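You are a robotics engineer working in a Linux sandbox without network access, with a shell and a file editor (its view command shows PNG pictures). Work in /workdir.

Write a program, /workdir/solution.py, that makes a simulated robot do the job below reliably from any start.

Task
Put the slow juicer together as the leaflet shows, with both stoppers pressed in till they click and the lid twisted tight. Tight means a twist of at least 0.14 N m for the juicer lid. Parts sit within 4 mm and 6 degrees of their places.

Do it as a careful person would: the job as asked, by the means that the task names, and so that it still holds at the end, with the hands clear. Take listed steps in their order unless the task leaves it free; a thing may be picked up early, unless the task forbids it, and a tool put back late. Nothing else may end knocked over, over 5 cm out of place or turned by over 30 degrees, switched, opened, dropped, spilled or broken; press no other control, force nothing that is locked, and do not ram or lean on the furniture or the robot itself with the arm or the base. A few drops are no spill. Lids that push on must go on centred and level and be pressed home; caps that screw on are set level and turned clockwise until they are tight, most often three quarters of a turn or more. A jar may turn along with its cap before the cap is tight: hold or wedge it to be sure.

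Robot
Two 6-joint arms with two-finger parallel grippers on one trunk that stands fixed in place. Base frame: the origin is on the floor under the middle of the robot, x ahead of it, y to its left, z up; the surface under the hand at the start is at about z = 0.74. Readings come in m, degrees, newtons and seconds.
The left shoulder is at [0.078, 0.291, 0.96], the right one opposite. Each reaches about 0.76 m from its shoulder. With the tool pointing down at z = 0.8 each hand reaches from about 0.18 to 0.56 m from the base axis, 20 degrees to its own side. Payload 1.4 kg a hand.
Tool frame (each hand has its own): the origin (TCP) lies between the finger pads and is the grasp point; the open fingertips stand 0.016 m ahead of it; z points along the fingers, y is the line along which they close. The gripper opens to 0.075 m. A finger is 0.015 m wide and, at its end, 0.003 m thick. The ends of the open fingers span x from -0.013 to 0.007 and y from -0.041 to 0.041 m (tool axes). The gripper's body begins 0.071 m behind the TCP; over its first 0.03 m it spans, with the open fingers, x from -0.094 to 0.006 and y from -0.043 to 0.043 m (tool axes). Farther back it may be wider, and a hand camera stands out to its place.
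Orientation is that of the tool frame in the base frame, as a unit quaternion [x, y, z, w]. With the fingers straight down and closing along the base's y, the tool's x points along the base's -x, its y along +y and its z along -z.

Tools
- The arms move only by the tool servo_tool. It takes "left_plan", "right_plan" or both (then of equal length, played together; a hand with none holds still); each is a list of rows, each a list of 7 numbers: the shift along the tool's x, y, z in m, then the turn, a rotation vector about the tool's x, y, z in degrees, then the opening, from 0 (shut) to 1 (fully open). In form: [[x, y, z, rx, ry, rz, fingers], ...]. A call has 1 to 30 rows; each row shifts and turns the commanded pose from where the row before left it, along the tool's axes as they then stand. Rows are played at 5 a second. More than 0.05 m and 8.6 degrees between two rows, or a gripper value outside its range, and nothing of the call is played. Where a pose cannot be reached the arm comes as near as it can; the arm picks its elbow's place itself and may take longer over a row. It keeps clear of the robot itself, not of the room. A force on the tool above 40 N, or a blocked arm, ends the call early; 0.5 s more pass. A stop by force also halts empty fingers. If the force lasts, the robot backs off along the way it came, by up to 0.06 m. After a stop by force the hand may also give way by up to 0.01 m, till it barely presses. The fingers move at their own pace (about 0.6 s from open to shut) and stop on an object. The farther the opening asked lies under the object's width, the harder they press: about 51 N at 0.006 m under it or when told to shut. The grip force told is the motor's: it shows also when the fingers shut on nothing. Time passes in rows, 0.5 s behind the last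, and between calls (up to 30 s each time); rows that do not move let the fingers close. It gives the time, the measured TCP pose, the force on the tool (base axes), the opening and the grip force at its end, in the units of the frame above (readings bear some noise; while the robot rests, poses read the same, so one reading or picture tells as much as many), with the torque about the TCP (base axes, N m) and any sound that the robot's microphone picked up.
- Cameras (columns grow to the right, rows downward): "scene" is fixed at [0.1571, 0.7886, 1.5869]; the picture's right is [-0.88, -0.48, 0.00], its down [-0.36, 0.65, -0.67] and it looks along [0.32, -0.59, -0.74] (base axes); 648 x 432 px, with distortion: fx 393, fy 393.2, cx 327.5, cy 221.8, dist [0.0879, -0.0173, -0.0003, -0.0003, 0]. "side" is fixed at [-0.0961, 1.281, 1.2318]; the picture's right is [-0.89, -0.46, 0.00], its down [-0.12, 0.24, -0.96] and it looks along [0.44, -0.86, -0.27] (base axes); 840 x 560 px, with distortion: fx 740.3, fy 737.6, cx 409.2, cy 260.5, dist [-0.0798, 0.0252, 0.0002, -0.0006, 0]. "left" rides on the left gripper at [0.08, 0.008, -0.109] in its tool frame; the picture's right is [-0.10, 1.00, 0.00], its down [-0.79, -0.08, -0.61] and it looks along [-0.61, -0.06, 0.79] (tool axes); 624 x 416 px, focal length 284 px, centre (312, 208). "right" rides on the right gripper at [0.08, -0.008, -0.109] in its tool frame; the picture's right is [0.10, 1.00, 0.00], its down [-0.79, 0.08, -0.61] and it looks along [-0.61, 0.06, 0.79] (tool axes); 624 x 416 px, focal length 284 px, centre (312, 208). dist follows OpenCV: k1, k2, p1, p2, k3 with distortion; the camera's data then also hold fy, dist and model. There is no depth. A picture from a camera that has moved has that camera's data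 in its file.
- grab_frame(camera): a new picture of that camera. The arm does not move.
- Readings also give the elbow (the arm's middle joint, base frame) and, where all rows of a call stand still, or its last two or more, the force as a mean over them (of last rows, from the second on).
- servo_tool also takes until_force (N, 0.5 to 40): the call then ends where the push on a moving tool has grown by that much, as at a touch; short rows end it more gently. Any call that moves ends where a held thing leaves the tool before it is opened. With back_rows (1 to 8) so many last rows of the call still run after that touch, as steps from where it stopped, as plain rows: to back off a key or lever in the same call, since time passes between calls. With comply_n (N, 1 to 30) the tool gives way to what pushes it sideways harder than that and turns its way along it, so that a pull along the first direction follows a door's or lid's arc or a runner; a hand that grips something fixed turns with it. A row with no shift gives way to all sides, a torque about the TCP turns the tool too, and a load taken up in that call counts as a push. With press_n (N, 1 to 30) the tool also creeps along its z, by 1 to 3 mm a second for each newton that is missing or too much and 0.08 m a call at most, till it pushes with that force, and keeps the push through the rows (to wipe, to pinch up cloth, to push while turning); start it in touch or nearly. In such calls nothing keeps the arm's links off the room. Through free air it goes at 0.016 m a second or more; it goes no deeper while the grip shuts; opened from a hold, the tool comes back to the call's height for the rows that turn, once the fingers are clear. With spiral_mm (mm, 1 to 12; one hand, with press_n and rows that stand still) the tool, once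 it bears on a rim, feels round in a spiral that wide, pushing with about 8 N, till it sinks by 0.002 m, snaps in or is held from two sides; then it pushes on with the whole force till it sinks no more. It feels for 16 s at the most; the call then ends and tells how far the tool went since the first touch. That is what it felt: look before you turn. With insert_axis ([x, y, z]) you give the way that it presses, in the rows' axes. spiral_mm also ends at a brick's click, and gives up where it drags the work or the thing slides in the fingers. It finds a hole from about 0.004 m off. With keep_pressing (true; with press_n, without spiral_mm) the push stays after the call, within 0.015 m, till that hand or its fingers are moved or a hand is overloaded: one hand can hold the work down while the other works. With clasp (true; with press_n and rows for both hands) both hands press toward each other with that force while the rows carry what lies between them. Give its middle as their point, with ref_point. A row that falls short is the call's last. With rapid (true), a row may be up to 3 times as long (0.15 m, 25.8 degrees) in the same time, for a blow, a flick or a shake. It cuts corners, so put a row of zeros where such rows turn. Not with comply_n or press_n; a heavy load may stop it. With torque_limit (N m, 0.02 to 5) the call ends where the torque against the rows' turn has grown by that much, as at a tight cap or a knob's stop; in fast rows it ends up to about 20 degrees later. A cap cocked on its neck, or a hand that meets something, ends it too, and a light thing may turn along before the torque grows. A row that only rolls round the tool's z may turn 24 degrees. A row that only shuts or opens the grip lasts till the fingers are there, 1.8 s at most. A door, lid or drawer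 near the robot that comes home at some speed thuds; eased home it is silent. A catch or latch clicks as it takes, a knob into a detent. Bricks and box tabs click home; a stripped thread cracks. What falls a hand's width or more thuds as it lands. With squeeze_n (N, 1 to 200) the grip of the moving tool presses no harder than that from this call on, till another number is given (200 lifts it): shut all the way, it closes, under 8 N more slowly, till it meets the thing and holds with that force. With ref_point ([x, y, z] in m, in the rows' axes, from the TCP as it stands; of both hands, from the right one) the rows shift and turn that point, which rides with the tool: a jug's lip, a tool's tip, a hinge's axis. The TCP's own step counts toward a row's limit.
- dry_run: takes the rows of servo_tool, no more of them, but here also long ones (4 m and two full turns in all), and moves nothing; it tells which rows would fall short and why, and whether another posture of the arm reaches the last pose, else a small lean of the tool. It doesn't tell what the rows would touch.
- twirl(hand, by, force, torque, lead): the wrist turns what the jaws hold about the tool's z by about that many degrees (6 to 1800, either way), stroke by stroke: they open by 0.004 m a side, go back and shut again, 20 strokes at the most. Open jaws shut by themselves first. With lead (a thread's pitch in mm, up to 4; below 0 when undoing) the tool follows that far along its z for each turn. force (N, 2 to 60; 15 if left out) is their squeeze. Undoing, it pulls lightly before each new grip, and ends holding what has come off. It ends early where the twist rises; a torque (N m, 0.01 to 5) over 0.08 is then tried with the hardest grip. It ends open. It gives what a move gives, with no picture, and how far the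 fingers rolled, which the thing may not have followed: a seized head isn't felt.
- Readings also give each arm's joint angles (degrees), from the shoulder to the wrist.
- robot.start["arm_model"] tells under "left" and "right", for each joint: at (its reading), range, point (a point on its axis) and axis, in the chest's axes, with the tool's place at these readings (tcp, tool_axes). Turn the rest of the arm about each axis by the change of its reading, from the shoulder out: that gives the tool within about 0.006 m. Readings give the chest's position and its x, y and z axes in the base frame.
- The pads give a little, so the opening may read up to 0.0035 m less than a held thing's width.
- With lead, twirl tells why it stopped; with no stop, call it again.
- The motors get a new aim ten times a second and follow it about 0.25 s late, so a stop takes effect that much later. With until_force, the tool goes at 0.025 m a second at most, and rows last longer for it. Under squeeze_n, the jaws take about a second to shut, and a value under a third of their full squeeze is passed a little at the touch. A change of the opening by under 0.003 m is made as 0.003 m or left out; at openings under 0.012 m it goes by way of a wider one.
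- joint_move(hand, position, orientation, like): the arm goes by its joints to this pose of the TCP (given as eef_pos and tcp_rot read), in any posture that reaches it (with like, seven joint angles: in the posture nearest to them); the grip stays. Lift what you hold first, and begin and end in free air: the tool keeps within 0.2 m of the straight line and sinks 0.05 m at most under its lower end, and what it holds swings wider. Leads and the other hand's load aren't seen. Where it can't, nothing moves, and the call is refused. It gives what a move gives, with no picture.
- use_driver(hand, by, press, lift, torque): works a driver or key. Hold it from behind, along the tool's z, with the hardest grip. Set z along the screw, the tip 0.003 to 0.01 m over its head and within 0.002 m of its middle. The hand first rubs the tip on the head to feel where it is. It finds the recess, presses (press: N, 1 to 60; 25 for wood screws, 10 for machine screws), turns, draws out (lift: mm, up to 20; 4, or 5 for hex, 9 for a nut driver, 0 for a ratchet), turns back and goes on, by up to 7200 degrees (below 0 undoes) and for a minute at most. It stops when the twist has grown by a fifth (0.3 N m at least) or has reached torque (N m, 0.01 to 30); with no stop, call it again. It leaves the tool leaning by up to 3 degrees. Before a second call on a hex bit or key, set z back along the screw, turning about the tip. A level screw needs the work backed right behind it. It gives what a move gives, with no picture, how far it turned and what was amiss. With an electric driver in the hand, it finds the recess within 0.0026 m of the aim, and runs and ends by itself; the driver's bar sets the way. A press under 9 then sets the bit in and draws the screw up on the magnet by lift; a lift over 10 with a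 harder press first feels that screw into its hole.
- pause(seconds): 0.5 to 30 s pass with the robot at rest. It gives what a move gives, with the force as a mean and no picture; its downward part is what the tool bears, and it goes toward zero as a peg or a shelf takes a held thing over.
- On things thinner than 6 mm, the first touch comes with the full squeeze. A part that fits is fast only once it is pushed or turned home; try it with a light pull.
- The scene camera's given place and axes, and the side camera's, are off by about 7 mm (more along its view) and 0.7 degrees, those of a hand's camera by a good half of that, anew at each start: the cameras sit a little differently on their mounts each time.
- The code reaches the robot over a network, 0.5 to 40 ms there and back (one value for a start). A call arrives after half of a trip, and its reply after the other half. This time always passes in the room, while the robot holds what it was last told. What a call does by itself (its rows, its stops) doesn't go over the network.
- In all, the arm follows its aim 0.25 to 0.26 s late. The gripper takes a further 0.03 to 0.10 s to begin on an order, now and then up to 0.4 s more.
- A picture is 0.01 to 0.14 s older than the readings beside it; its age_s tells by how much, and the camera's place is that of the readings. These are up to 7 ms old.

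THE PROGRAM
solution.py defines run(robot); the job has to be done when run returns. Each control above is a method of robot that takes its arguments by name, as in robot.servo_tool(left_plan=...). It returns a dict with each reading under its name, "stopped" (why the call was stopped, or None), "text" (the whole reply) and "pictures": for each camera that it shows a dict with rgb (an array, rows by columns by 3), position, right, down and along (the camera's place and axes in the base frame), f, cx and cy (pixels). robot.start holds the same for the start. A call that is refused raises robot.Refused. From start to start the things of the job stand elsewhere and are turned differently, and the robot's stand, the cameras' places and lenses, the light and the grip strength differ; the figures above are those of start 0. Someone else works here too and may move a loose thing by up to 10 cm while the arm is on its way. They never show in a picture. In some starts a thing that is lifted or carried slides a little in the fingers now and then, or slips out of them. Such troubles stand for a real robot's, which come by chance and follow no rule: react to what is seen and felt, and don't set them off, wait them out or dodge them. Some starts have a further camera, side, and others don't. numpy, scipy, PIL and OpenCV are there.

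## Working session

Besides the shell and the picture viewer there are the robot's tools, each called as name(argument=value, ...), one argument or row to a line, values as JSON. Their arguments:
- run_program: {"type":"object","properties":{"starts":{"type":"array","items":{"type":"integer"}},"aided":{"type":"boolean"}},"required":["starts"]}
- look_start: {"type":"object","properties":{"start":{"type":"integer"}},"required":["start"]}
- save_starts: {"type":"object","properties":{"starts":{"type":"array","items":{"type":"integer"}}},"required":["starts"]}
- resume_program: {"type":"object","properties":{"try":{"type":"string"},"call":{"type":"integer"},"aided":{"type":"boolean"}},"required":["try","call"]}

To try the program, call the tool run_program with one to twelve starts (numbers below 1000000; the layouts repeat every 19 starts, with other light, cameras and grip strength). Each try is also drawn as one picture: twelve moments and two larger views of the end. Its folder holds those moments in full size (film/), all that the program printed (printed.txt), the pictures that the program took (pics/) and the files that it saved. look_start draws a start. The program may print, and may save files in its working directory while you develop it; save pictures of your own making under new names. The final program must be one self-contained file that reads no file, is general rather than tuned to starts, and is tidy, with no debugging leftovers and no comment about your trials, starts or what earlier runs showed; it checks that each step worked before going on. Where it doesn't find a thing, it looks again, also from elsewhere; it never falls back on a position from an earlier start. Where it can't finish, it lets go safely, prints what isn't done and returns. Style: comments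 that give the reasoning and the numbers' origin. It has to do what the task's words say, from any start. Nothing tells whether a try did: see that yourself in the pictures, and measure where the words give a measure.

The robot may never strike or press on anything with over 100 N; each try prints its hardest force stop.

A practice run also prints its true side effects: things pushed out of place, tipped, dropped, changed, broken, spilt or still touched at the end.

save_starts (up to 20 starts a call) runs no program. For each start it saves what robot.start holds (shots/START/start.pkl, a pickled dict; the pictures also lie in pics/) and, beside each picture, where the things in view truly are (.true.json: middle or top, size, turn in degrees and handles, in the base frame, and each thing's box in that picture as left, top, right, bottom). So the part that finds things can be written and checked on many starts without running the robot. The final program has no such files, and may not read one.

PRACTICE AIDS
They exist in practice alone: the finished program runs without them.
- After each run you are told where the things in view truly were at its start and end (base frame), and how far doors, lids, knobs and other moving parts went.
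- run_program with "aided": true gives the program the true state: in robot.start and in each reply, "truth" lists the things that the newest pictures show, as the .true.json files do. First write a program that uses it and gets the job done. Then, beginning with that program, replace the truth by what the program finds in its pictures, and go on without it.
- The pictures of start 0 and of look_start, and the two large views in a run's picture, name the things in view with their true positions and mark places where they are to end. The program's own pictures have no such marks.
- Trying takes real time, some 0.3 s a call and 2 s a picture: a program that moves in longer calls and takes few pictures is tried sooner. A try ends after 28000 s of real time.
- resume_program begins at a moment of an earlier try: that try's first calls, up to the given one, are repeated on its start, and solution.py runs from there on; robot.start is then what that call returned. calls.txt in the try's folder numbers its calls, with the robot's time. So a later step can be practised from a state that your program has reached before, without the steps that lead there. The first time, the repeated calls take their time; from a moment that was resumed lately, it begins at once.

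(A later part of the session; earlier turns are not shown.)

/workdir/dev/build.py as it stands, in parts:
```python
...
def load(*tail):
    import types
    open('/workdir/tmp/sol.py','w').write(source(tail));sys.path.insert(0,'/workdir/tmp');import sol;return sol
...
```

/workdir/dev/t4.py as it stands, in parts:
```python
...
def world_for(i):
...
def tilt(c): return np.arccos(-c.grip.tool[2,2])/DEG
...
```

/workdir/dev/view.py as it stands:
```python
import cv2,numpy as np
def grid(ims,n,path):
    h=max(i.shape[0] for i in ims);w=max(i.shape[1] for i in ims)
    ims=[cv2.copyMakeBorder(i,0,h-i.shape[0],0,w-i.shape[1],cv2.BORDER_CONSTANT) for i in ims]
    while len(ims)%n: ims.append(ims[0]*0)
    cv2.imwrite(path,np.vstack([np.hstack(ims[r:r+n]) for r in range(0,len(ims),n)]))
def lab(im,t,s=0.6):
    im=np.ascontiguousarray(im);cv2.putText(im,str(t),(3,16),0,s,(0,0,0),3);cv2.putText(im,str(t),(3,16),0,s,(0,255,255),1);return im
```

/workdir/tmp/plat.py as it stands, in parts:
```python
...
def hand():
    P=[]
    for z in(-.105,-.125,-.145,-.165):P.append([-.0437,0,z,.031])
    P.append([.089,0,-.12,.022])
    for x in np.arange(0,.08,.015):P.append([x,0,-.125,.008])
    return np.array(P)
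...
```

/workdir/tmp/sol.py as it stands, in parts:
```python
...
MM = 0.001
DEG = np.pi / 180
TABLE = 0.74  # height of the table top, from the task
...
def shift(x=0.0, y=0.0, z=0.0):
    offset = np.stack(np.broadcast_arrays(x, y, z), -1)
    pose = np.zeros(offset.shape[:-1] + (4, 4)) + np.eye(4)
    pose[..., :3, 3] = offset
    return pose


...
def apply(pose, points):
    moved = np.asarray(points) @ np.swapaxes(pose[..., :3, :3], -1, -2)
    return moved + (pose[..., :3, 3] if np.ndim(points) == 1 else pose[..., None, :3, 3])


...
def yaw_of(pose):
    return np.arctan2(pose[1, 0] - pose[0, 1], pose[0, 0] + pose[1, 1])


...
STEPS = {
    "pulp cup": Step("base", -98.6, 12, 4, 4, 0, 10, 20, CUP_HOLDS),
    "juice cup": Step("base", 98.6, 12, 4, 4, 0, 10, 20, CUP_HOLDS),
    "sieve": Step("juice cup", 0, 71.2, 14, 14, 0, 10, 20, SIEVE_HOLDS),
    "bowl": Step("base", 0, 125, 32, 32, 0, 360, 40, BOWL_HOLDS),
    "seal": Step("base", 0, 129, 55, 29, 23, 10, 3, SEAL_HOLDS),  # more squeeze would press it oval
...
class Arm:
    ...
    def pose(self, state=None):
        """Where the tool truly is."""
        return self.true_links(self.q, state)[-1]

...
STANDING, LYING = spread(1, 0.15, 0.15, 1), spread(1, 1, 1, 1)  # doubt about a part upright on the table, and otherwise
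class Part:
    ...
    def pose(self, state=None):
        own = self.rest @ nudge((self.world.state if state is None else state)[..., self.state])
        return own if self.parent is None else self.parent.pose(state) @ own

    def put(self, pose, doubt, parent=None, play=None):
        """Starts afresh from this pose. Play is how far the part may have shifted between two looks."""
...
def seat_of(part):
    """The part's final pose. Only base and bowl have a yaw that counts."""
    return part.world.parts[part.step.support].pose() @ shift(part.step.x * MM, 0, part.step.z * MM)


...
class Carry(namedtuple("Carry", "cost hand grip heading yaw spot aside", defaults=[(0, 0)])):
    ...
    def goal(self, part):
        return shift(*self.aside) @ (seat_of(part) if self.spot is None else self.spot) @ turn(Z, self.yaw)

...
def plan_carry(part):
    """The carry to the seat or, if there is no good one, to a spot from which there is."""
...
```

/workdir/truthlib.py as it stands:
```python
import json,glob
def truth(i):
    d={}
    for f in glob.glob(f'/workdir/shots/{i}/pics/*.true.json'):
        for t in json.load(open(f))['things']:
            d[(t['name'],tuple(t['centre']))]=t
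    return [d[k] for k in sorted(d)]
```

```bash
cd /workdir; cat src/e_xfind.py; cat dev/exp12.py; cat dev/t4.py; cat dev/build.py; cat dev/trace.py; cat dev/t23.py; cat dev/t16.py
```

```text
# ---------------------------------------------------------------------------
# Finding a thing anywhere on the table.
# ---------------------------------------------------------------------------

WHOLE_TABLE = np.array([(0.1, -0.75), (0.95, 0.75)])  # a little more than the arms can reach
# Weights of brightness, the two colour differences and edge strength. Shadows make brightness the least sure.
WEIGHTS = np.array([0.6, 1, 1, 0.12], np.float32)


def unexplained(world, view):
    """The picture's colours and edge strength, and a last channel that is 0 where something known is seen."""
    size, rows, columns = 4, *view.covered.shape
    pixels = np.stack(np.meshgrid(np.arange(1.5, columns, size), np.arange(1.5, rows, size)), -1)
    rays = unit(np.dstack([(pixels - view.centre) / view.f, np.ones(pixels.shape[:2])]))
    known = np.isfinite(cast_scene(world.scene(view), rays.reshape(-1, 3))[:, 0]).reshape(rays.shape[:2])
    known = cv2.resize(known.astype(np.uint8), (columns, rows), interpolation=cv2.INTER_NEAREST)
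    free = 1 - cv2.dilate(known | view.covered | view.own_hand, np.ones((5, 5), np.uint8)).astype(np.float32)
    edge = sum(np.sum(slope ** 2, 2) for slope in view.slope(1.0))
    edge /= edge + 9 * np.median(edge)  # half strength at three times the picture's grain
    return np.dstack([view.colour, edge]) * WEIGHTS * free[..., None], free


def expected(shape, pose, points, eyes, blur):
    """What the eyes would see toward these points, on average, if the shape stood at that pose."""
    total = 0
    for eye in apply(inv(pose), eyes):
        rays = unit(apply(inv(pose), points.reshape(-1, 3)) - eye)
        rims, _, paints = shape.outline(eye, blur)
        off = np.full(len(rays), np.inf)
        if CLEAR in paints:
            off = cKDTree(unit(rims[paints == CLEAR] - eye)).query(rays)[0] * norm(eye)
        total += np.c_[PAINT[shape.cast(eye, rays)[:, 1].astype(int)], np.exp(-0.5 * (off / blur) ** 2)]
    return (total * WEIGHTS / len(eyes)).astype(np.float32).reshape(*points.shape[:-1], 4)


def candidates(world, shape, views, area, stance, yaws):
    """The likeliest poses of a thing on the table, each with a vote from 0 to 1.

    All pictures are laid onto a few level planes and averaged. What truly is there stays sharp in that
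    average and the rest smears out, so it can be matched with the same average made from the shape."""
    body = apply(stance, shape.skin)
    radius = norm(body[:, :2], axis=1).max()
    cell = np.clip(radius / 12, 2.5 * MM, 10 * MM)
    levels = np.linspace(2 * MM, min(body[:, Z].max() - 1 * MM, 0.085), 4)
    reach = int(radius / cell) + 4

    def planes(xs, ys):
        return np.stack(np.meshgrid(levels, xs, ys, indexing="ij"), -1)[..., [1, 2, 0]]

    places = planes(*(np.arange(low - reach * cell, high + reach * cell, cell) for low, high in area.T))
    places = (places + [0, 0, TABLE]).astype(np.float32)
    total, weight, eyes = 0, 0, []
    for view in views:
        camera = world.camera(view)
        eyes.append(camera[:3, 3] - [*area.mean(0), TABLE])
        pixels = view.pixels(apply(inv(camera).astype(np.float32), places)).reshape(-1, places.shape[2], 2)
        features, free = unexplained(world, view)
        total, weight = total + view.at(features, pixels), weight + view.at(free, pixels)
    # One picture's worth of bare table goes in too, so that a place seen by few counts for less.
    bare = np.float32([*PAINT[GREY], 0.2]) * WEIGHTS
    seen = ((total + 0.5 * bare) / (weight[..., None] + 0.5)).reshape(*places.shape[:-1], 4)
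    channels = 4 if any(cone[5] == CLEAR for cone in shape.cones) else 3
    seen, window, votes = seen[..., :channels], planes(*[np.arange(-reach, reach + 1) * cell] * 2), []
    for yaw in yaws:
        pose = turn(Z, yaw) @ stance
        model = expected(shape, pose, window, np.array(eyes[::len(eyes) // 5 + 1]), cell)[..., :channels]
        near = shape.distance(apply(inv(pose), window.reshape(-1, 3))).reshape(window.shape[:-1]) < 4 * cell
        alike = apart = 0
        for plane, pattern, mask in zip(seen, model, near.any(0, keepdims=True).astype(np.float32).repeat(4, 0)):
            pattern = (pattern - np.average(pattern.reshape(-1, channels), 0, mask.ravel())) * mask[..., None]
            alike += sum(cv2.filter2D(plane[..., k], -1, pattern[..., k]) for k in range(channels))
            apart += (np.sum(pattern ** 2) + cv2.filter2D(np.sum(plane ** 2, 2), -1, mask)
                      - np.sum(cv2.filter2D(plane, -1, mask) ** 2, 2) / mask.sum())
        votes.append(2 * alike / apart)
    yaws, votes = yaws[np.argmax(votes, 0)], np.max(votes, 0)
    found, spots = [], places[0, ..., :2]
    votes[np.any((spots < area[0]) | (spots > area[1]), -1)] = -1
    for _ in range(5):
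        best = np.unravel_index(votes.argmax(), votes.shape)
        found.append((votes[best], shift(*spots[best], TABLE) @ turn(Z, yaws[best]) @ stance))
        votes[norm(spots - spots[best], axis=-1) < max(0.6 * radius, 0.02)] = -1
    return found


def likely_poses(part, views, area, fallen=False):
    """The best candidates for a part that stands or, if it may have fallen, lies in any way."""
    stances = [(part.shape.stance, part.shape.yaws)]
    for stance in part.shape.falls if fallen else ():
        stances.append((stance, part.shape.yaws if stance[Z, Z] < -0.99 else np.arange(0, 360, 15) * DEG))
    options = sum((candidates(part.world, part.shape, views, area, *stance) for stance in stances), [])
    options.sort(key=lambda option: -option[0])
    return [option for option in options[:8] if option[0] > 0.7 * options[0][0]]


def lettering(world, views, side):
    """How bright the tray is where PULP and JUICE would be printed if they were on this side."""
    x, y = np.meshgrid(np.r_[-116:-80:4, 82:118:4], side * np.arange(42, 54, 3))
    points, light = np.c_[x.ravel(), y.ravel(), np.full(x.size, 10)] * MM, []
    for view in views:
        seen = apply(inv(world.camera(view)) @ world.base.pose(), points)
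        free = view.shows(seen) & (cast_scene(world.scene(view), unit(seen))[:, 0] > norm(seen, axis=1) - 5 * MM)
        light += list(view.at(view.colour, view.pixels(seen))[free, 0])
    return np.median(light) if light else 0


def find(part, views, options, needed):
    """Tries each (vote, pose) by fitting the part's edges there in all pictures, and keeps the best."""
    world, part.known = part.world, False
    before, trials = (world.state, world.covariance, part.rest, part.parent, part.play), []
    for vote, pose in options:
        # The nearest pictures go first. The base has to start with the room cameras, as the arms still err.
        if part is not world.base:
            views = sorted(views, key=lambda view: norm(world.camera(view)[:3, 3] - pose[:3, 3]))
        standing = np.allclose(pose[Z], part.shape.stance[Z] + [0, 0, 0, TABLE])
        across = 3 + 0.06 * part.shape.radius / MM
        doubt, play = (spread(across, 0.15, 0.15, 8), STANDING) if standing else (spread(across, across, 8, 8), LYING)
        for yaw in (0, np.pi) if part.name == "bowl" else (0,):
            world.state, world.covariance = (np.copy(array) for array in before[:2])
            part.put(pose @ turn(Z, yaw), doubt, play=play)
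            fits = [world.fit_part(view, part) for view in views]
            support = np.sqrt([fit.support for fit in fits])
            quality = support @ [fit.quality for fit in fits] / (support.sum() + 5)
            if quality > needed:
                trials.append((quality + 0.3 * vote, (world.state, world.covariance, part.rest, None, play)))
    world.state, world.covariance, part.rest, part.parent, part.play = max([(0, before), *trials], key=lambda t: t[0])[1]
    part.known = bool(trials)
    if part.known and part is world.base and lettering(world, views, 1) > lettering(world, views, -1):
        part.put(part.pose() @ turn(Z, np.pi), STANDING)
    return part.known
# can the base be drawn by pinching a ring of its tray
def _run(robot):
    W=World(robot);survey(W);b=W.base;B=b.pose()
    side=min((-1,1),key=lambda s:apply(B,(s*.0986,0,0))[0]);ring=B@shift(side*.0986)
    T,H,O=(g.ravel() for g in np.meshgrid(np.arange(0,46,5)*DEG,HEADINGS,[-.0294,.0294]))
    tools=ring@turn(Z,H)@tool_at(0,O,.0115+PAD_RADIUS*(np.cos(T)+np.sin(T)),0,T)@shift(*-PAD)
    way=np.array([-1,0,0]);best=(9,)
    for hand in W.arms:
        q,room=hand.joints_for(tools);room=np.minimum(room,hand.joints_for(shift(*way*.08)@tools)[1]);i=np.flatnonzero(room>8*DEG)
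        if not len(i): continue
        c=np.minimum(hand.clearance(hand.joints_for(raised(tools[i],.01))[0],.02,later=True),hand.clearance(hand.joints_for(shift(*way*.07)@raised(tools[i],.01))[0],.02,later=True,skip=[b]))
        c=np.minimum(c,hand.clearance(hand.joints_for(backed_off(tools[i],.05))[0],.02,later=True))
        cost=((T[i]-20*DEG)/(40*DEG))**2+30*(apply(tools[i],PAD)[:,0]-ring[0,3]+.03)+9*(c<.004)+.1*np.sum((q[i,4:]-[np.pi/2,0])**2,1)
        k=cost.argmin()
        if cost[k]<best[0]: best=(cost[k],hand,inv(B)@tools[i[k]],T[i[k]]/DEG)
    _,hand,grip,tilt=best;print(hand.name,tilt,best[0],apply(grip,PAD)*1000)
    go_to(hand.other,*PARKED);hand.opening=.02;hand.travel(hand.joints_for(backed_off(b.pose()@grip,.05))[0])
    for d in(24,9):
        hand.look(b);hand.steer(backed_off(b.pose()@grip,d*MM))
    hand.look(b);hand.line_up(b.pose()@grip,1*MM);hand.slide(b.pose()@grip,push=(0,0,-3));hand.fingers(0,squeeze_n=60);print('gap',hand.gap*1000)
    t0=true_of(REC,b);G=hand.pose();f=8
    for k in range(16):
        s=(hand.pose()-G)[:3,3]@way
        hand.slide(shift(*way*(s+.008))@G,pace=6*MM,push=f*way-[0,0,1]);robot.grab_frame(camera=hand.name);t=true_of(REC,b);s1=(hand.pose()-G)[:3,3]@way
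        print(f,(hand.pose()-G)[:3,3]*1000,hand.force.round(0),'gap%.1f'%(hand.gap*1000),(np.array(t['centre'])-t0['centre'])[:2]*1000,t['yaw'],t['tilt'])
        f+=3*(s1-s<.005)
        if s1>.072: break
    hand.relax();hand.fingers(.02);hand.back_off(.05)
def brief(): return ''
verdict=brief
from replay import *
import build,time;S=build.load('aid');from sol import *
import truthlib
def world_for(i):
    d=pickle.load(open(glob.glob(f'/workdir/runs/01[78]_start{i+19}/log.pkl')[0],'rb'))
    W=World(Fake(d['start']));truth={(t['name'],tuple(t['centre'])):t for r in [d['start']]+[e[2] for e in d['log']] for t in r.get('truth') or []};truth=list(truth.values())
    for n,T in true_poses(truth).items(): W.parts[n].put(T,STANDING)
    for t in truth:
        if 'leaflet' in t['name']: W.parts['leaflet'].put(shift(*t['centre'][:2],TABLE)@turn(Z,t['yaw']*DEG)@shift(y=-.098)@SHAPES['leaflet'].stance,STANDING)
    for h in W.arms: h.q=h.joints_for(tool_at(.22,.5*h.side,1.02,30*DEG*h.side,15*DEG))[0]
    W.table=footprint(np.vstack([apply(p.pose(),p.shape.skin) for p in W.known_parts() if p.step]))
    return W
def tilt(c): return np.arccos(-c.grip.tool[2,2])/DEG
if __name__=='__main__':
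  for i in map(int,sys.argv[1:]):
    W=world_for(i);t0=time.time();line=''
    for n in STEPS:
        p=W.parts[n];line+=' '+n.replace(' ','')[:7]+':'
        for k in range(3):
            c=plan_carry(p)
            if not np.isfinite(c.cost): line+='XXX';break
            line+='%s%.0f/%.0f'%(c.hand.name[0],tilt(c),c.cost)
            if c.spot is None: break
            line+='>';p.put(c.goal(p),STANDING)
        p.put(seat_of(p),STANDING)
    print(i,'%.0fs'%(time.time()-t0),line,flush=True)
import sys,glob
def source(tail=None):
    s=''.join(open(f).read() for f in sorted(glob.glob('/workdir/src/?_*.py')))
    for t in (tail or []):
        if '@' in t:
            import pickle,zlib,base64
            r,n=t.split('@');d=pickle.load(open(f'/workdir/runs/{r}/log.pkl','rb'));n=int(n);m=d['marks'][n];m['call']=n
            last=[e[2] for e in d['log'][:n] if 'left_eef_pos' in e[2]]
            m['start']={**d['start'],**(last[-1] if last else {}),'pictures':{k:None for k in d['start']['pictures']}};m['truth']=m['start'].get('truth')
            s+='\nMARK=%r\n'%base64.b64encode(zlib.compress(pickle.dumps(m)))
        else: s+='\n'+open(f'/workdir/dev/{t}.py').read()
    return s
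def load(*tail):
    import types
    open('/workdir/tmp/sol.py','w').write(source(tail));sys.path.insert(0,'/workdir/tmp');import sol;return sol
if __name__=='__main__':
    open('/workdir/solution.py','w').write(source(sys.argv[1:]).rstrip()+'\n');print(len(source(sys.argv[1:]).splitlines()),'lines')
# development tail: records everything and prints a compact trace
import traceback
REC=None;OUT=[]
def say(*a): OUT.append(' '.join(str(x) for x in a))
def terr(part):
    if not REC.truth or part.name=='leaflet': return ''
    t,tb=true_of(REC,part),true_of(REC,part.world.base)
    if not(t and tb): return ''
    e=apply(part.pose(),[0,0,part.shape.height/2])-apply(part.world.base.pose(),[0,0,.0785])-(np.array(t['centre'])-tb['centre'])
    return ' err%s foot%.0f tilt%s'%(np.round(e*1000).astype(int),(t['foot_top_z'][0]-TABLE)*1000,t['tilt'])
def where(part):
    if not part.step: return terr(part)
    d=offset_of(part)
    return (' off%s lean%.0f'%(d*1000,lean_of(part.pose())/DEG) if norm(d[:2])<.03 else ' at%s'%np.round((part.pose()[:3,3]-[0,0,TABLE])*1000))+terr(part)
def spy(name,after=None,before=None):
    f=globals()[name]
    def g(*a,**k):
        if before: before(*a,**k)
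        try: r=f(*a,**k)
        except Trouble as e:
            if not getattr(e,'told',0): say('  !!',REC.n,name,type(e).__name__,e);e.told=1
            raise
        if after: after(r,*a,*k.values())
        return r
    globals()[name]=g
    for k_,v in FINISH.items():
        if v is f: FINISH[k_]=g
_fit=World.fit_part
def fit_part(s,view,part,loose=0,shaded=False):
    f=_fit(s,view,part,loose,shaded);part.last='q%.2f n%d j%.0f L%d%s'%(f.quality,f.support,getattr(f,'jar',-1),loose,'S'*shaded);return f
World.fit_part=fit_part
spy('plan_carry',lambda c,p:say('==',REC.n,p.name,c.hand.name,'tilt%.0f cost%.1f'%(np.arccos(-c.grip.tool[2,2])/DEG,c.cost),'' if c.spot is None else 'via %s'%(c.spot[:2,3]*1000)))
spy('confirm',lambda r,h,p:say('    look',REC.n,p.last,where(p),'gap%.1f'%(h.gap*1000)))
spy('confirm_held',lambda r,h,p:say('    held',REC.n,p.last,where(p),'gap%.1f'%(h.gap*1000)))
spy('descend',lambda r,p,c,rest:say('  descend',REC.n,r,'aside',np.array(c.aside)*1000,'F',c.hand.force.round(0)))
spy('relocate',lambda r,p,dropped:say('  relocated',REC.n,p.name,where(p)))
spy('seek',lambda r,p,*a:say('  sought',REC.n,p.name,where(p),'lean%.0f'%(lean_of(p.pose())/DEG)))
spy('move',lambda r,p:say('  moved',REC.n,p.name,p.done))
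spy('assemble',None,lambda p:mark(REC,p.world))
for n_ in('push_seal_home','click_stopper','key_auger','tighten_lid'): spy(n_,lambda r,p,c:say('  finished',REC.n,r,where(p),'F',c.hand.force.round(0),'T',c.hand.torque*10))
for n_ in('take','bring','let_go','survey','plan_way_out'): spy(n_)
_run=run
def brief():
    """one line for the console"""
    s=[]
    for l in OUT:
        w=l.split()
        if w[0]=='!!': s.append('[%s %s]'%(w[1],' '.join(w[4:])[:60]))
        elif w[0]=='descend' and w[2]=='False': s.append('x')
        elif w[0]=='moved': s.append(''.join(x[:3] for x in w[2:-1])+('' if w[-1]=='True' else '?'))
        elif w[0] in('sought','CRASH'): s.append('<%s>'%' '.join(w[:4]))
    return ' '.join(s)
def run(robot):
    global REC
    REC=Rec(robot,say);t0=time.time()
    try:
        if 'MARK' in globals(): resumed(restore(REC))
        else: _run(REC)
    except Trouble as e: say('END',e)
    except Exception: say('CRASH',traceback.format_exc()[-900:]);print(OUT[-1][-500:])
    REC.save();open('trace.txt','w').write('\n'.join(OUT)+'\n')
    print(brief());print(verdict(),'| calls',REC.n,'real %.0f cpu %.0f'%(time.time()-t0,time.process_time()))
def resumed(W):
    for n in STEPS:
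        if not W.parts[n].done: assemble(W.parts[n])
def verdict():
    """the end by the truth: parts that are off their seats"""
    T={}
    for r in [REC.start]+[e[2] for e in REC.log]:
        seen=r.get('truth') or [];st=[t for t in seen if 'stopper' in t['name']]
        for t in seen:
            if t['name'] in NAMES: T[NAMES[t['name']]]=t
        if len(st)==2: T['s']=st
    if 'base' not in T: return ''
    b=T['base'];B=shift(b['centre'][0],b['centre'][1],TABLE)@turn(Z,b['yaw']*DEG);out=[]
    mid={'pulp cup':(-98.6,55),'juice cup':(98.6,55),'sieve':(98.6,96),'bowl':(0,154),'seal':(0,133),'cage':(0,162),'screen':(0,168),'auger':(0,181),'lid':(0,227.3),'hopper':(0,287),'pusher':(0,279)}
    items=[(n,T[n],m) for n,m in mid.items() if n in T]+[('stopper',t,(79.9*np.sign(apply(inv(B),t['centre'])[0]),156)) for t in T.get('s',[])]
    for n,t,(x,z) in items:
        e=apply(inv(B),t['centre'])*1000-[x,0,z];yaw=wrap((t['yaw']-b['yaw'])*DEG,np.pi*(2 if n=='bowl' else 1))/DEG if n in('bowl','cage') else 0
        if norm(e)>2.8 or t['tilt']>3 or abs(yaw)>3.5: out.append('%s%s t%s y%.0f'%(n,e,t['tilt'],yaw))
    return 'OFF '+'; '.join(out) if out else 'all seated'
from t4 import *
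CRIT=['pulp cup','juice cup','sieve','seal','pulp stopper','juice stopper']
def costs(W):
    out=[]
    for n in STEPS:
        p=W.parts[n]
        if n in CRIT:
            g=grips_for(p);c=seat_costs(p,g)+np.array([[x.cost] for x in g]);a,k,h=np.unravel_index(c.argmin(),c.shape)
            out.append('%5.1f/%-3d%s%-3.0f'%(c.min(),np.isfinite(c).sum(),'lr'[a],np.arccos(-g[k].tool[2,2])/DEG))
        p.put(seat_of(p),STANDING)
    return ' '.join(out)
if __name__=='__main__':
  print(CRIT)
  for a in sys.argv[1:]:
    i,dx,dy,dw=(list(map(int,a.split(',')))+[0,0,0])[:4];W=world_for(i);W.base.put(shift(dx*MM,dy*MM)@W.base.pose()@turn(Z,dw*DEG),STANDING);print('%-16s'%a,costs(W),flush=True)
from t4 import *
ims=[]
for i in map(int,sys.argv[1:]):
    W=world_for(i);im=np.full((560,760,3),255,np.uint8);px=lambda p:np.int32(np.c_[380-p[:,1]*580,560-p[:,0]*580])
    for p in W.known_parts():
        cv2.polylines(im,[px(footprint(apply(p.pose(),p.shape.skin))[:,0])],True,(0,0,0),1,cv2.LINE_AA)
        cv2.putText(im,p.name[:7],tuple((px(p.pose()[None,:2,3])[0]-[18,0]).tolist()),0,.35,(200,0,0),1,cv2.LINE_AA)
    for n in('pulp cup','juice cup'):
        cv2.circle(im,tuple(px(seat_of(W.parts[n])[None,:2,3])[0].tolist()),16,(0,0,0) if n[0]=='p' else (0,180,0),2)
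    for h in W.arms:
        for r in(.49,.62,.72): cv2.circle(im,tuple(px(h.shoulder[None,:2])[0].tolist()),int(r*580),(150,150,255),1)
    cv2.putText(im,str(i),(10,25),0,.8,(0,0,0),2);ims.append(im[:480,60:700])
    print(i,{n:(np.round(W.parts[n].pose()[:2,3]*1000).astype(int).tolist(),int(yaw_of(W.parts[n].pose())/DEG)) for n in('base','bowl','pulp cup')})
cv2.imwrite('/workdir/tmp/a.png',np.hstack(ims))
```

```bash
cd /workdir/dev; OMP_NUM_THREADS=1 timeout 300 python3 t16.py 15 1; python3 - <<'E'
import cv2
im=cv2.imread('/workdir/tmp/a.png');print(im.shape)
E
```

```text
15 {'base': ([621, 42], 1), 'bowl': ([712, 285], 178), 'pulp cup': ([326, -199], -99)}
1 {'base': ([550, 101], 5), 'bowl': ([602, 351], -140), 'pulp cup': ([383, 235], 14)}
(480, 1280, 3)
```

View /workdir/tmp/a.png

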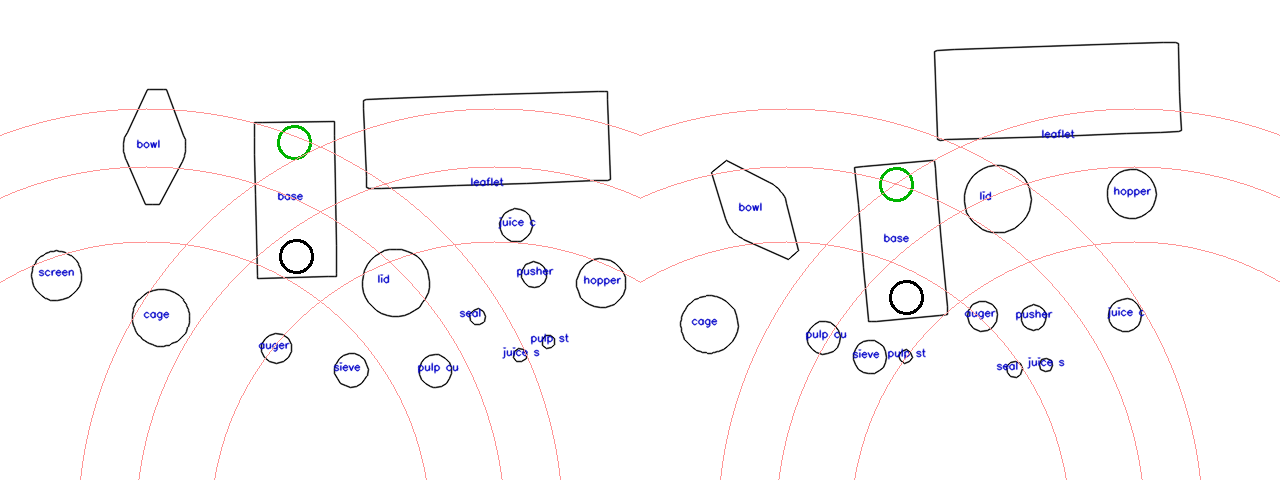

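```bash
cd /workdir/dev; cat > t27.py <<'E'
from t4 import *
for i in range(19):
    W=world_for(i);B=W.base.pose()
    d=[min(norm(apply(B,(x,0,0))[:2]-h.shoulder[:2]) for h in W.arms)*1000 for x in(-.0986,0,.0986)]
    print(i,np.round(B[:2,3]*1000),'%.0f'%(yaw_of(B)/DEG),np.round(d))
E
OMP_NUM_THREADS=1 timeout 300 python3 t27.py; cat > t28.py <<'E'
from t4 import *
for a in sys.argv[1:]:
    i,d=map(int,a.split(','))
    W=world_for(i);W.base.put(W.base.pose()@shift(-d*MM),STANDING);t0=time.time();line=''
    if i==15: W.parts['auger'].put(shift(.3,.3,TABLE),STANDING)
    for n in STEPS:
        p=W.parts[n];line+=' '+n.replace(' ','')[:7]+':'
        for k in range(3):
            c=plan_carry(p)
            if not np.isfinite(c.cost): line+='XXX';break
            line+='%s%.0f/%.0f'%(c.hand.name[0],tilt(c),c.cost)
            if c.spot is None: break
            line+='>';p.put(c.goal(p),STANDING)
        p.put(seat_of(p),STANDING)
    print(a,'%.0fs'%(time.time()-t0),line,flush=True)
E
(OMP_NUM_THREADS=1 timeout 550 python3 t28.py 15,110 15,130 15,150 1,40 > ../tmp/o1.txt &  OMP_NUM_THREADS=1 timeout 550 python3 t28.py 1,25 10,0 10,20 10,40 > ../tmp/o2.txt; wait); cat ../tmp/o1.txt ../tmp/o2.txt
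```

```text
0 [589. 145.] -80 [515. 551. 602.]
1 [550. 101.] 5 [443. 529. 618.]
2 [427. -13.] 178 [545. 466. 396.]
3 [591.  53.] 81 [575. 586. 567.]
4 [497.   2.] -98 [493. 529. 470.]
5 [490. 110.] 1 [383. 470. 561.]
6 [576.  33.] -91 [544. 581. 565.]
7 [555.  76.] -99 [526. 543. 555.]
8 [456.  19.] -65 [403. 486. 494.]
9 [570. -10.] -90 [552. 587. 545.]
10 [549. 170.] 5 [415. 506. 600.]
11 [501.  40.] -89 [468. 512. 504.]
12 [570. 140.] -90 [514. 535. 572.]
13 [570. -10.] -90 [552. 587. 545.]
14 [471.  59.] -86 [429. 476. 492.]
15 [621.  42.] 1 [530. 617. 708.]
16 [583. 209.] 116 [594. 531. 480.]
17 [472. -52.] -91 [485. 481. 437.]
18 [512.  89.] -84 [456. 499. 546.]
15,110 47s  pulpcup:l30/1 juicecu:r25/8>l35/5 sieve:l35/1 bowl:l40/7>l25/3 seal:r30/5 cage:l30/2 screen:l35/4 auger:r60/4 pulpsto:r25/1 juicest:r25/10>l35/7 lid:l50/3 hopper:r50/3 pusher:r60/2
15,130 27s  pulpcup:l30/1 juicecu:r70/6 sieve:l35/1 bowl:l40/7>l20/2 seal:r30/3 cage:l30/2 screen:l35/4 auger:r55/4 pulpsto:r25/1 juicest:r25/6>l35/3 lid:l55/3 hopper:r45/3 pusher:r60/2
15,150 41s  pulpcup:l30/1 juicecu:r25/5>l25/2 sieve:l30/1 bowl:l40/7>l25/3 seal:r30/3 cage:l30/2 screen:l30/4 auger:r50/3 pulpsto:r25/1 juicest:r25/5>l30/2 lid:l50/3 hopper:r45/2 pusher:r55/2
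1,40 23s  pulpcup:l30/1 juicecu:l65/6 sieve:l35/1 bowl:l20/6>l20/2 seal:l25/3 cage:l30/3 screen:l30/4 auger:l50/3 pulpsto:l35/1 juicest:l30/2 lid:l55/3 hopper:r55/4 pusher:l50/1
1,25 36s  pulpcup:l30/1 juicecu:r25/7>l30/4 sieve:l35/1 bowl:l20/6>l20/2 seal:l25/3 cage:l30/3 screen:l35/4 auger:l50/3 pulpsto:l30/1 juicest:l35/3 lid:l55/3 hopper:r55/4 pusher:l55/2
10,0 26s  pulpcup:l25/1 juicecu:l35/6 sieve:l35/1 bowl:l20/6>l20/2 seal:l25/3 cage:l30/2 screen:l35/4 auger:l70/4 pulpsto:r45/1 juicest:l35/3 lid:l55/3 hopper:r25/5>l40/2 pusher:l55/2
10,20 27s  pulpcup:l25/1 juicecu:l30/5 sieve:l35/1 bowl:l20/6>l20/2 seal:l25/3 cage:l25/2 screen:l30/4 auger:l70/4 pulpsto:r40/1 juicest:l30/2 lid:l50/3 hopper:r25/5>l40/2 pusher:l50/1
10,40 45s  pulpcup:l25/1 juicecu:r25/4>l25/1 sieve:l30/1 bowl:l20/5>l20/2 seal:l20/3 cage:l25/2 screen:l30/4 auger:l70/4 pulpsto:r40/1 juicest:l30/1 lid:l50/3 hopper:r25/5>l35/2 pusher:l50/1
```

```bash
cd /workdir; ls runs | tail -8; ls runs/030*; cat runs/030*/printed.txt | tail -30
```

```text
028_start42
028_start44
028_start46
028_start49
029_start34
029_start39
029_start53
030_start53
calls.txt
film
film.png
log.pkl
pics
printed.txt
solution.py
trace.txt
right 20.0 0.08271614486807746 [-127.6    5.1   21.1]
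gap 5.2
8 [-4.9  0.5 -0.5] [ 6. -2.  2.] gap5.2 [0. 0.] 1.0 0
11 [-6.2  1.  -0.4] [12.  0.  3.] gap5.2 [0. 0.] 1.0 0
14 [-7.   1.3 -0.7] [12.  0.  3.] gap5.2 [0. 0.] 1.0 0
17 [-8.2  1.7 -0.8] [16. -1.  4.] gap5.2 [0. 0.] 1.0 0
20 [-10.5   1.6  -0.7] [17. -0.  4.] gap5.2 [-2.  0.] 0.0 0
23 [-18.7   2.2  -1.1] [16.  1.  6.] gap4.9 [-10.   0.] 0.0 0
23 [-23.3   2.5  -0.3] [19.  2.  3.] gap4.9 [-14.   0.] 0.0 0
26 [-34.8   1.7  -1. ] [17.  0.  6.] gap4.9 [-25.  -1.] 0.0 0
26 [-44.7   1.6  -0.8] [18. -1.  5.] gap4.9 [-35.  -1.] 0.0 0
26 [-55.    0.7  -1.1] [17. -1.  6.] gap4.7 [-45.  -2.] 0.0 0
26 [-65.8  -0.4  -1.5] [18. -1.  5.] gap4.7 [-55.  -2.] 1.0 0
26 [-76.3  -0.8  -1.6] [16. -1.  6.] gap4.7 [-65.  -2.] 1.0 0

 | calls 74 real 112 cpu 35
```

```bash
cd /workdir; cat dev/rec.py dev/aid.py | head -80; cat > dev/t29.py <<'E'
# when did things jump without a hand holding them?
import pickle,glob,sys,numpy as np
for f in sorted(glob.glob('/workdir/runs/0[12][0-9]_*/log.pkl')+glob.glob('/workdir/runs/03*/log.pkl')) if len(sys.argv)<2 else sorted(glob.glob(f'/workdir/runs/{sys.argv[1]}*/log.pkl')):
    try: d=pickle.load(open(f,'rb'))
    except Exception as e: continue
    if not d['start'].get('truth'): continue
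    last={};hand=d['start'];held=set();out=[]
    for n,e in enumerate([(0,0,d['start'])]+d['log']):
        r=e[2]
        if 'left_eef_pos' in r: hand=r
        for t in r.get('truth') or []:
            if 'stopper' in t['name']: continue
            c=np.array(t['centre']);k=t['name'];dist=[np.linalg.norm(c-hand[s+'_eef_pos']) for s in('left','right')]
            if k in last and k not in held and np.linalg.norm(c-last[k])>.015 and abs(c[2]-last[k][2])<.002: out.append('%s@%d d%.0f hand%.0f/%.0f t%.0f'%(k,n,np.linalg.norm(c-last[k])*1000,min(dist)*1000,min(np.linalg.norm(last[k]-hand[s+'_eef_pos']) for s in('left','right'))*1000,hand['time']))
            if k in last and abs(c[2]-last[k][2])>.01: held.add(k)
            last[k]=c
    if out: print(f.split('/')[3],len(d['log']),out)
E
OMP_NUM_THREADS=1 timeout 550 python3 dev/t29.py
```

```text
import pickle,time
class Rec:
    """records replies; gives the truth for printing"""
    def __init__(s,robot,say=print):
        s.Refused=getattr(robot,'Refused',KeyError);s.say=say;s.robot=robot;s.start=robot.start;s.log=[];s.truth=robot.start.get('truth');s.n=0;s.pic=0;s.marks={}
    def __getattr__(s,name):
        f=getattr(s.robot,name)
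        def call(**k):
            r=f(**k);s.n+=1
            if r.get('pictures'): s.pic+=1
            if r.get('truth'): s.truth=r['truth']
            odd={a:b for a,b in r.items() if not a.startswith(('left_','right_')) and 'allow a turn' not in a and not a.startswith('stop') and a not in('taken','time','text','pictures','truth','stopped','chest position','chest axes')}
            if odd or r.get('stopped'): s.say('   [%d]'%s.n,(r.get('stopped') or '')[:90],odd or '')
            c={a:b for a,b in r.items() if a!='pictures'}
            c['pictures']={n:{a:(cv2.imencode('.png',b)[1] if a=='rgb' else b) for a,b in p.items()} for n,p in r.get('pictures',{}).items()}
            s.log.append((name,k,c));return r
        return call
    def save(s,**more): pickle.dump(dict(start=s.start,log=s.log,marks=s.marks,**more),open('log.pkl','wb'))
def true_of(rec,part):
    ts=[t for t in rec.truth if NAMES.get(t['name'])==part.name or ('stopper' in part.name and 'stopper' in t['name'])]
    return min(ts,key=lambda t:norm(np.array(t['centre'])-part.pose()[:3,3])) if ts else None
def report(rec,part,tag='',fit=None,hand=None):
    b=part.world.base;s='%-9s [%d]'%(tag,rec.n)
    st=step_between(seat_of(part),part.pose()) if part.step else np.zeros(6)
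    d=part.pose()[:3,3]-seat_of(part)[:3,3]
    s+=' est-seat %s lean %.1f'%(d*1000,lean_of(part.pose())/DEG) if norm(d[:2])<.03 else ''
    if rec.truth:
        t,tb=true_of(rec,part),true_of(rec,b)
        if t and tb:
            e=apply(part.pose(),[0,0,part.shape.height/2])-apply(b.pose(),[0,0,.0785])-(np.array(t['centre'])-tb['centre'])
            s+=' err %s true foot %.0f tilt %s yaw %s'%(e*1000,(t['foot_top_z'][0]-TABLE)*1000,t['tilt'],t['yaw'])
    if fit is not None: s+=' q %.2f n %d jar %.0f'%(fit.quality,fit.support,getattr(fit,'jar',-1))
    if hand: s+=' gap %.1f F %s'%(hand.gap*1000,hand.force.round(0))
    print(s)

def mark(rec,W):
    nm=lambda p:p and p.name
    rec.marks[rec.n]=dict(state=W.state.copy(),cov=W.covariance.copy(),table=W.table,
        parts={n:dict({k:v for k,v in vars(p).items() if k not in('world','shape','step','parent')},parent=nm(p.parent)) for n,p in W.parts.items()},
        arms={a.name:dict(aim=a.aim,opening=a.opening,q_seen=a.q_seen,load=nm(a.load)) for a in W.arms})
def restore(rec):
    import base64,zlib
    m=pickle.loads(zlib.decompress(base64.b64decode(MARK)));rec.n=m['call'];rec.log=[('x',{},{'pictures':{}})]*rec.n
    rec.start=dict(m['start'],**{k:v for k,v in rec.start.items() if k!='pictures'});rec.truth=rec.truth or m['truth']
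    W=World(rec);W.table=m['table'];W.state=m['state'];W.covariance=m['cov'];by={**W.parts,**{a.name:a for a in W.arms},None:None}
    for n,d in m['parts'].items(): vars(W.parts[n]).update(d,parent=by[d['parent']])
    for a in W.arms: d=m['arms'][a.name];vars(a).update(d,load=by[d['load']])
    return W
NAMES={'juicer base':'base','juice cup':'juice cup','pulp cup':'pulp cup','cup sieve':'sieve','juicer bowl':'bowl','shaft seal':'seal','wiper cage':'cage','juicing screen':'screen','auger':'auger','hopper':'hopper','pusher':'pusher','juicer lid':'lid'}
np.set_printoptions(precision=1,suppress=True,linewidth=220)
def true_poses(truth):
    out={};st=['pulp stopper','juice stopper']
    for t in truth:
        n=st.pop(0) if t['name']=='spout stopper' else NAMES.get(t['name'])
        if n: out[n]=shift(t['centre'][0],t['centre'][1],t['foot_top_z'][0])@turn(Z,t['yaw']*DEG)
    return out
def draw_fits(rgb,fits,z=1.5):
    im=cv2.resize(rgb[:,:,::-1],None,fx=z,fy=z,interpolation=cv2.INTER_CUBIC)
    for f in fits:
        if not hasattr(f,'edges'): continue
        uv=f.edges.view.pixels(apply(f.pose,f.edges.points))
        for u,c,w in zip(uv,f.credit,f.edges.weights):
            cv2.circle(im,tuple(np.round(((u+.5)*z-.5)*4).astype(int).tolist()),3,(0,0,255) if c<.25 else (0,255,0) if w==1 else (255,255,0),-1,cv2.LINE_AA,2)
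        cv2.putText(im,'%.2f'%f.quality,tuple((uv.mean(0)*z).astype(int).tolist()),0,.5,(0,255,255) if getattr(f,'good',1) else (255,0,255),1)
    return im
024_start46 215 ['pulp cup@39 d87 hand134/93 t88']
025_start46 828 ['juicer lid@288 d51 hand447/496 t360']
025_start49 805 ['shaft seal@356 d28 hand67/58 t422']
027_start40 528 ['juicer lid@64 d91 hand179/153 t123']
028_start38 471 ['pulp cup@39 d84 hand129/87 t86']
028_start42 501 ['juicing screen@218 d48 hand81/90 t311']
```

```bash
cd /workdir; cat dev/pics.py; python3 - <<'E'
import pickle
d=pickle.load(open('/workdir/runs/030_start53/log.pkl','rb'))
for t in d['start']['truth']:
    if 'base' in t['name'] or 'switch' in t['name']: print(t)
print([i+1 for i,e in enumerate(d['log']) if e[2].get('pictures')])
E
ls runs/030_start53/film
```

```text
import sys,pickle,cv2,numpy as np;sys.path.insert(0,'dev')
from view import *
d=pickle.load(open(f'runs/{sys.argv[1]}/log.pkl','rb'));ims=[]
crop=eval(sys.argv[4]) if len(sys.argv)>4 else (0,624,0,416,1)
for i,(n,k,r) in enumerate(d['log'],1):
    if r['pictures'] and i in eval(sys.argv[2]):
        for c,p in r['pictures'].items():
            im=cv2.imdecode(p['rgb'],1)[:,:,::-1]
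            if c in('left','right'): im=im[crop[2]:crop[3],crop[0]:crop[1]][::-1,::-1]
            ims.append(lab(cv2.resize(im,None,fx=crop[4],fy=crop[4],interpolation=cv2.INTER_CUBIC),f'{i} {c}'))
grid(ims,int(sys.argv[3]),'tmp/a.png');print(len(ims))
{'name': 'juicer base', 'centre': [0.621, 0.042, 0.818], 'size': [0.27, 0.14, 0.157], 'yaw': 1.0, 'tilt': 0, 'foot_top_z': [0.74, 0.897]}
[3, 4, 6, 8, 10, 12, 14, 16, 18, 20, 23, 25, 27, 29, 31, 33, 35, 37, 40, 42, 44, 49, 51, 53, 55, 57, 59, 61, 63, 65, 67, 69, 71]
00_0s.png
01_5s.png
02_16s.png
03_23s.png
04_29s.png
05_40s.png
06_47s.png
07_89s.png
08_94s.png
09_100s.png
10_111s.png
11_116s.png
```

View /workdir/runs/030_start53/film.png

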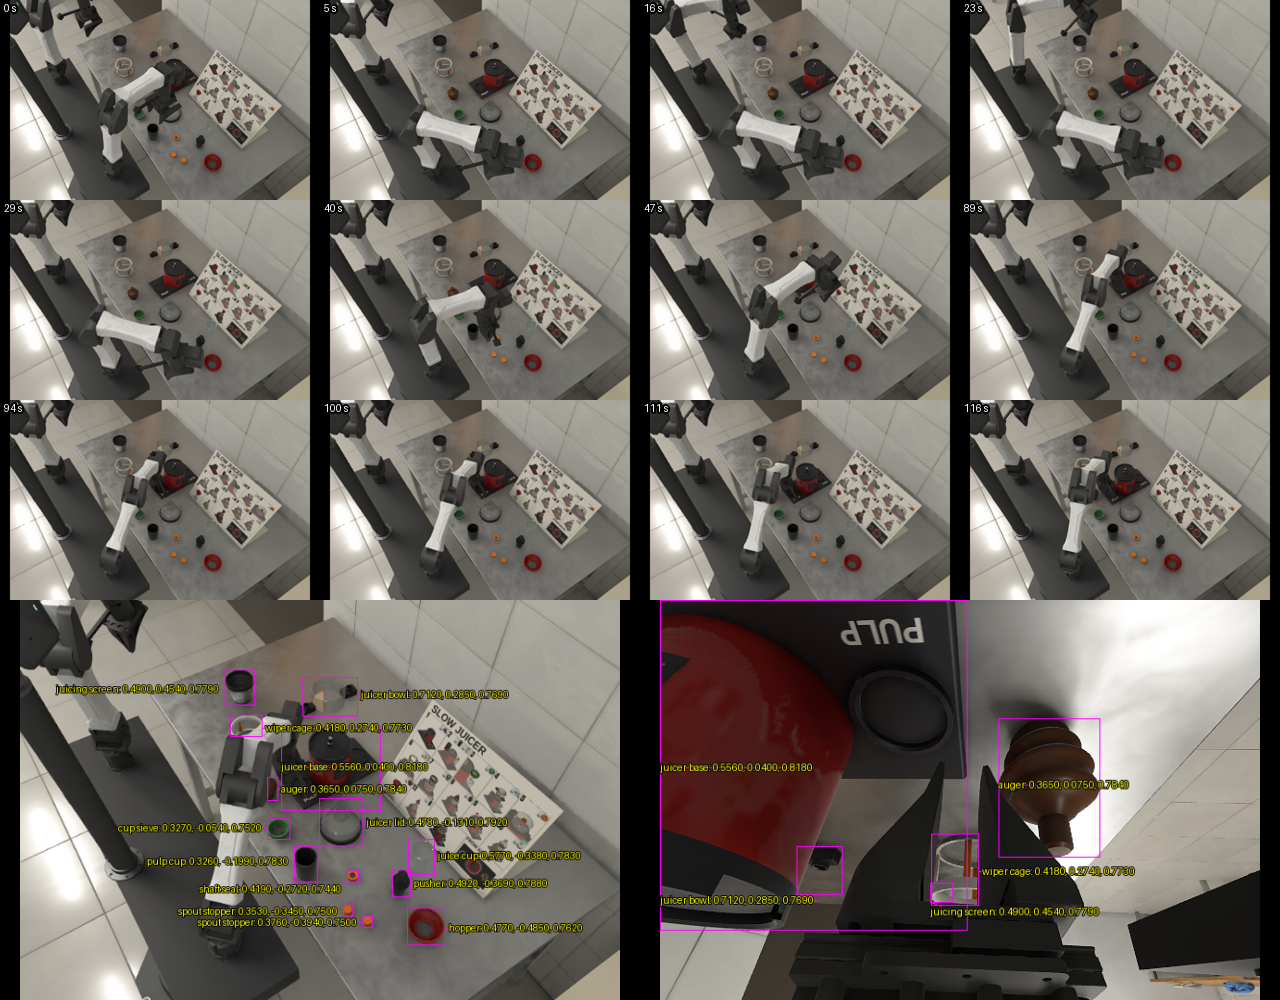

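```bash
cd /workdir; python3 dev/pics.py 030_start53 "[14,16,18,20,35,37]" 3 "(60,564,60,416,1)"
```

```text
6
```

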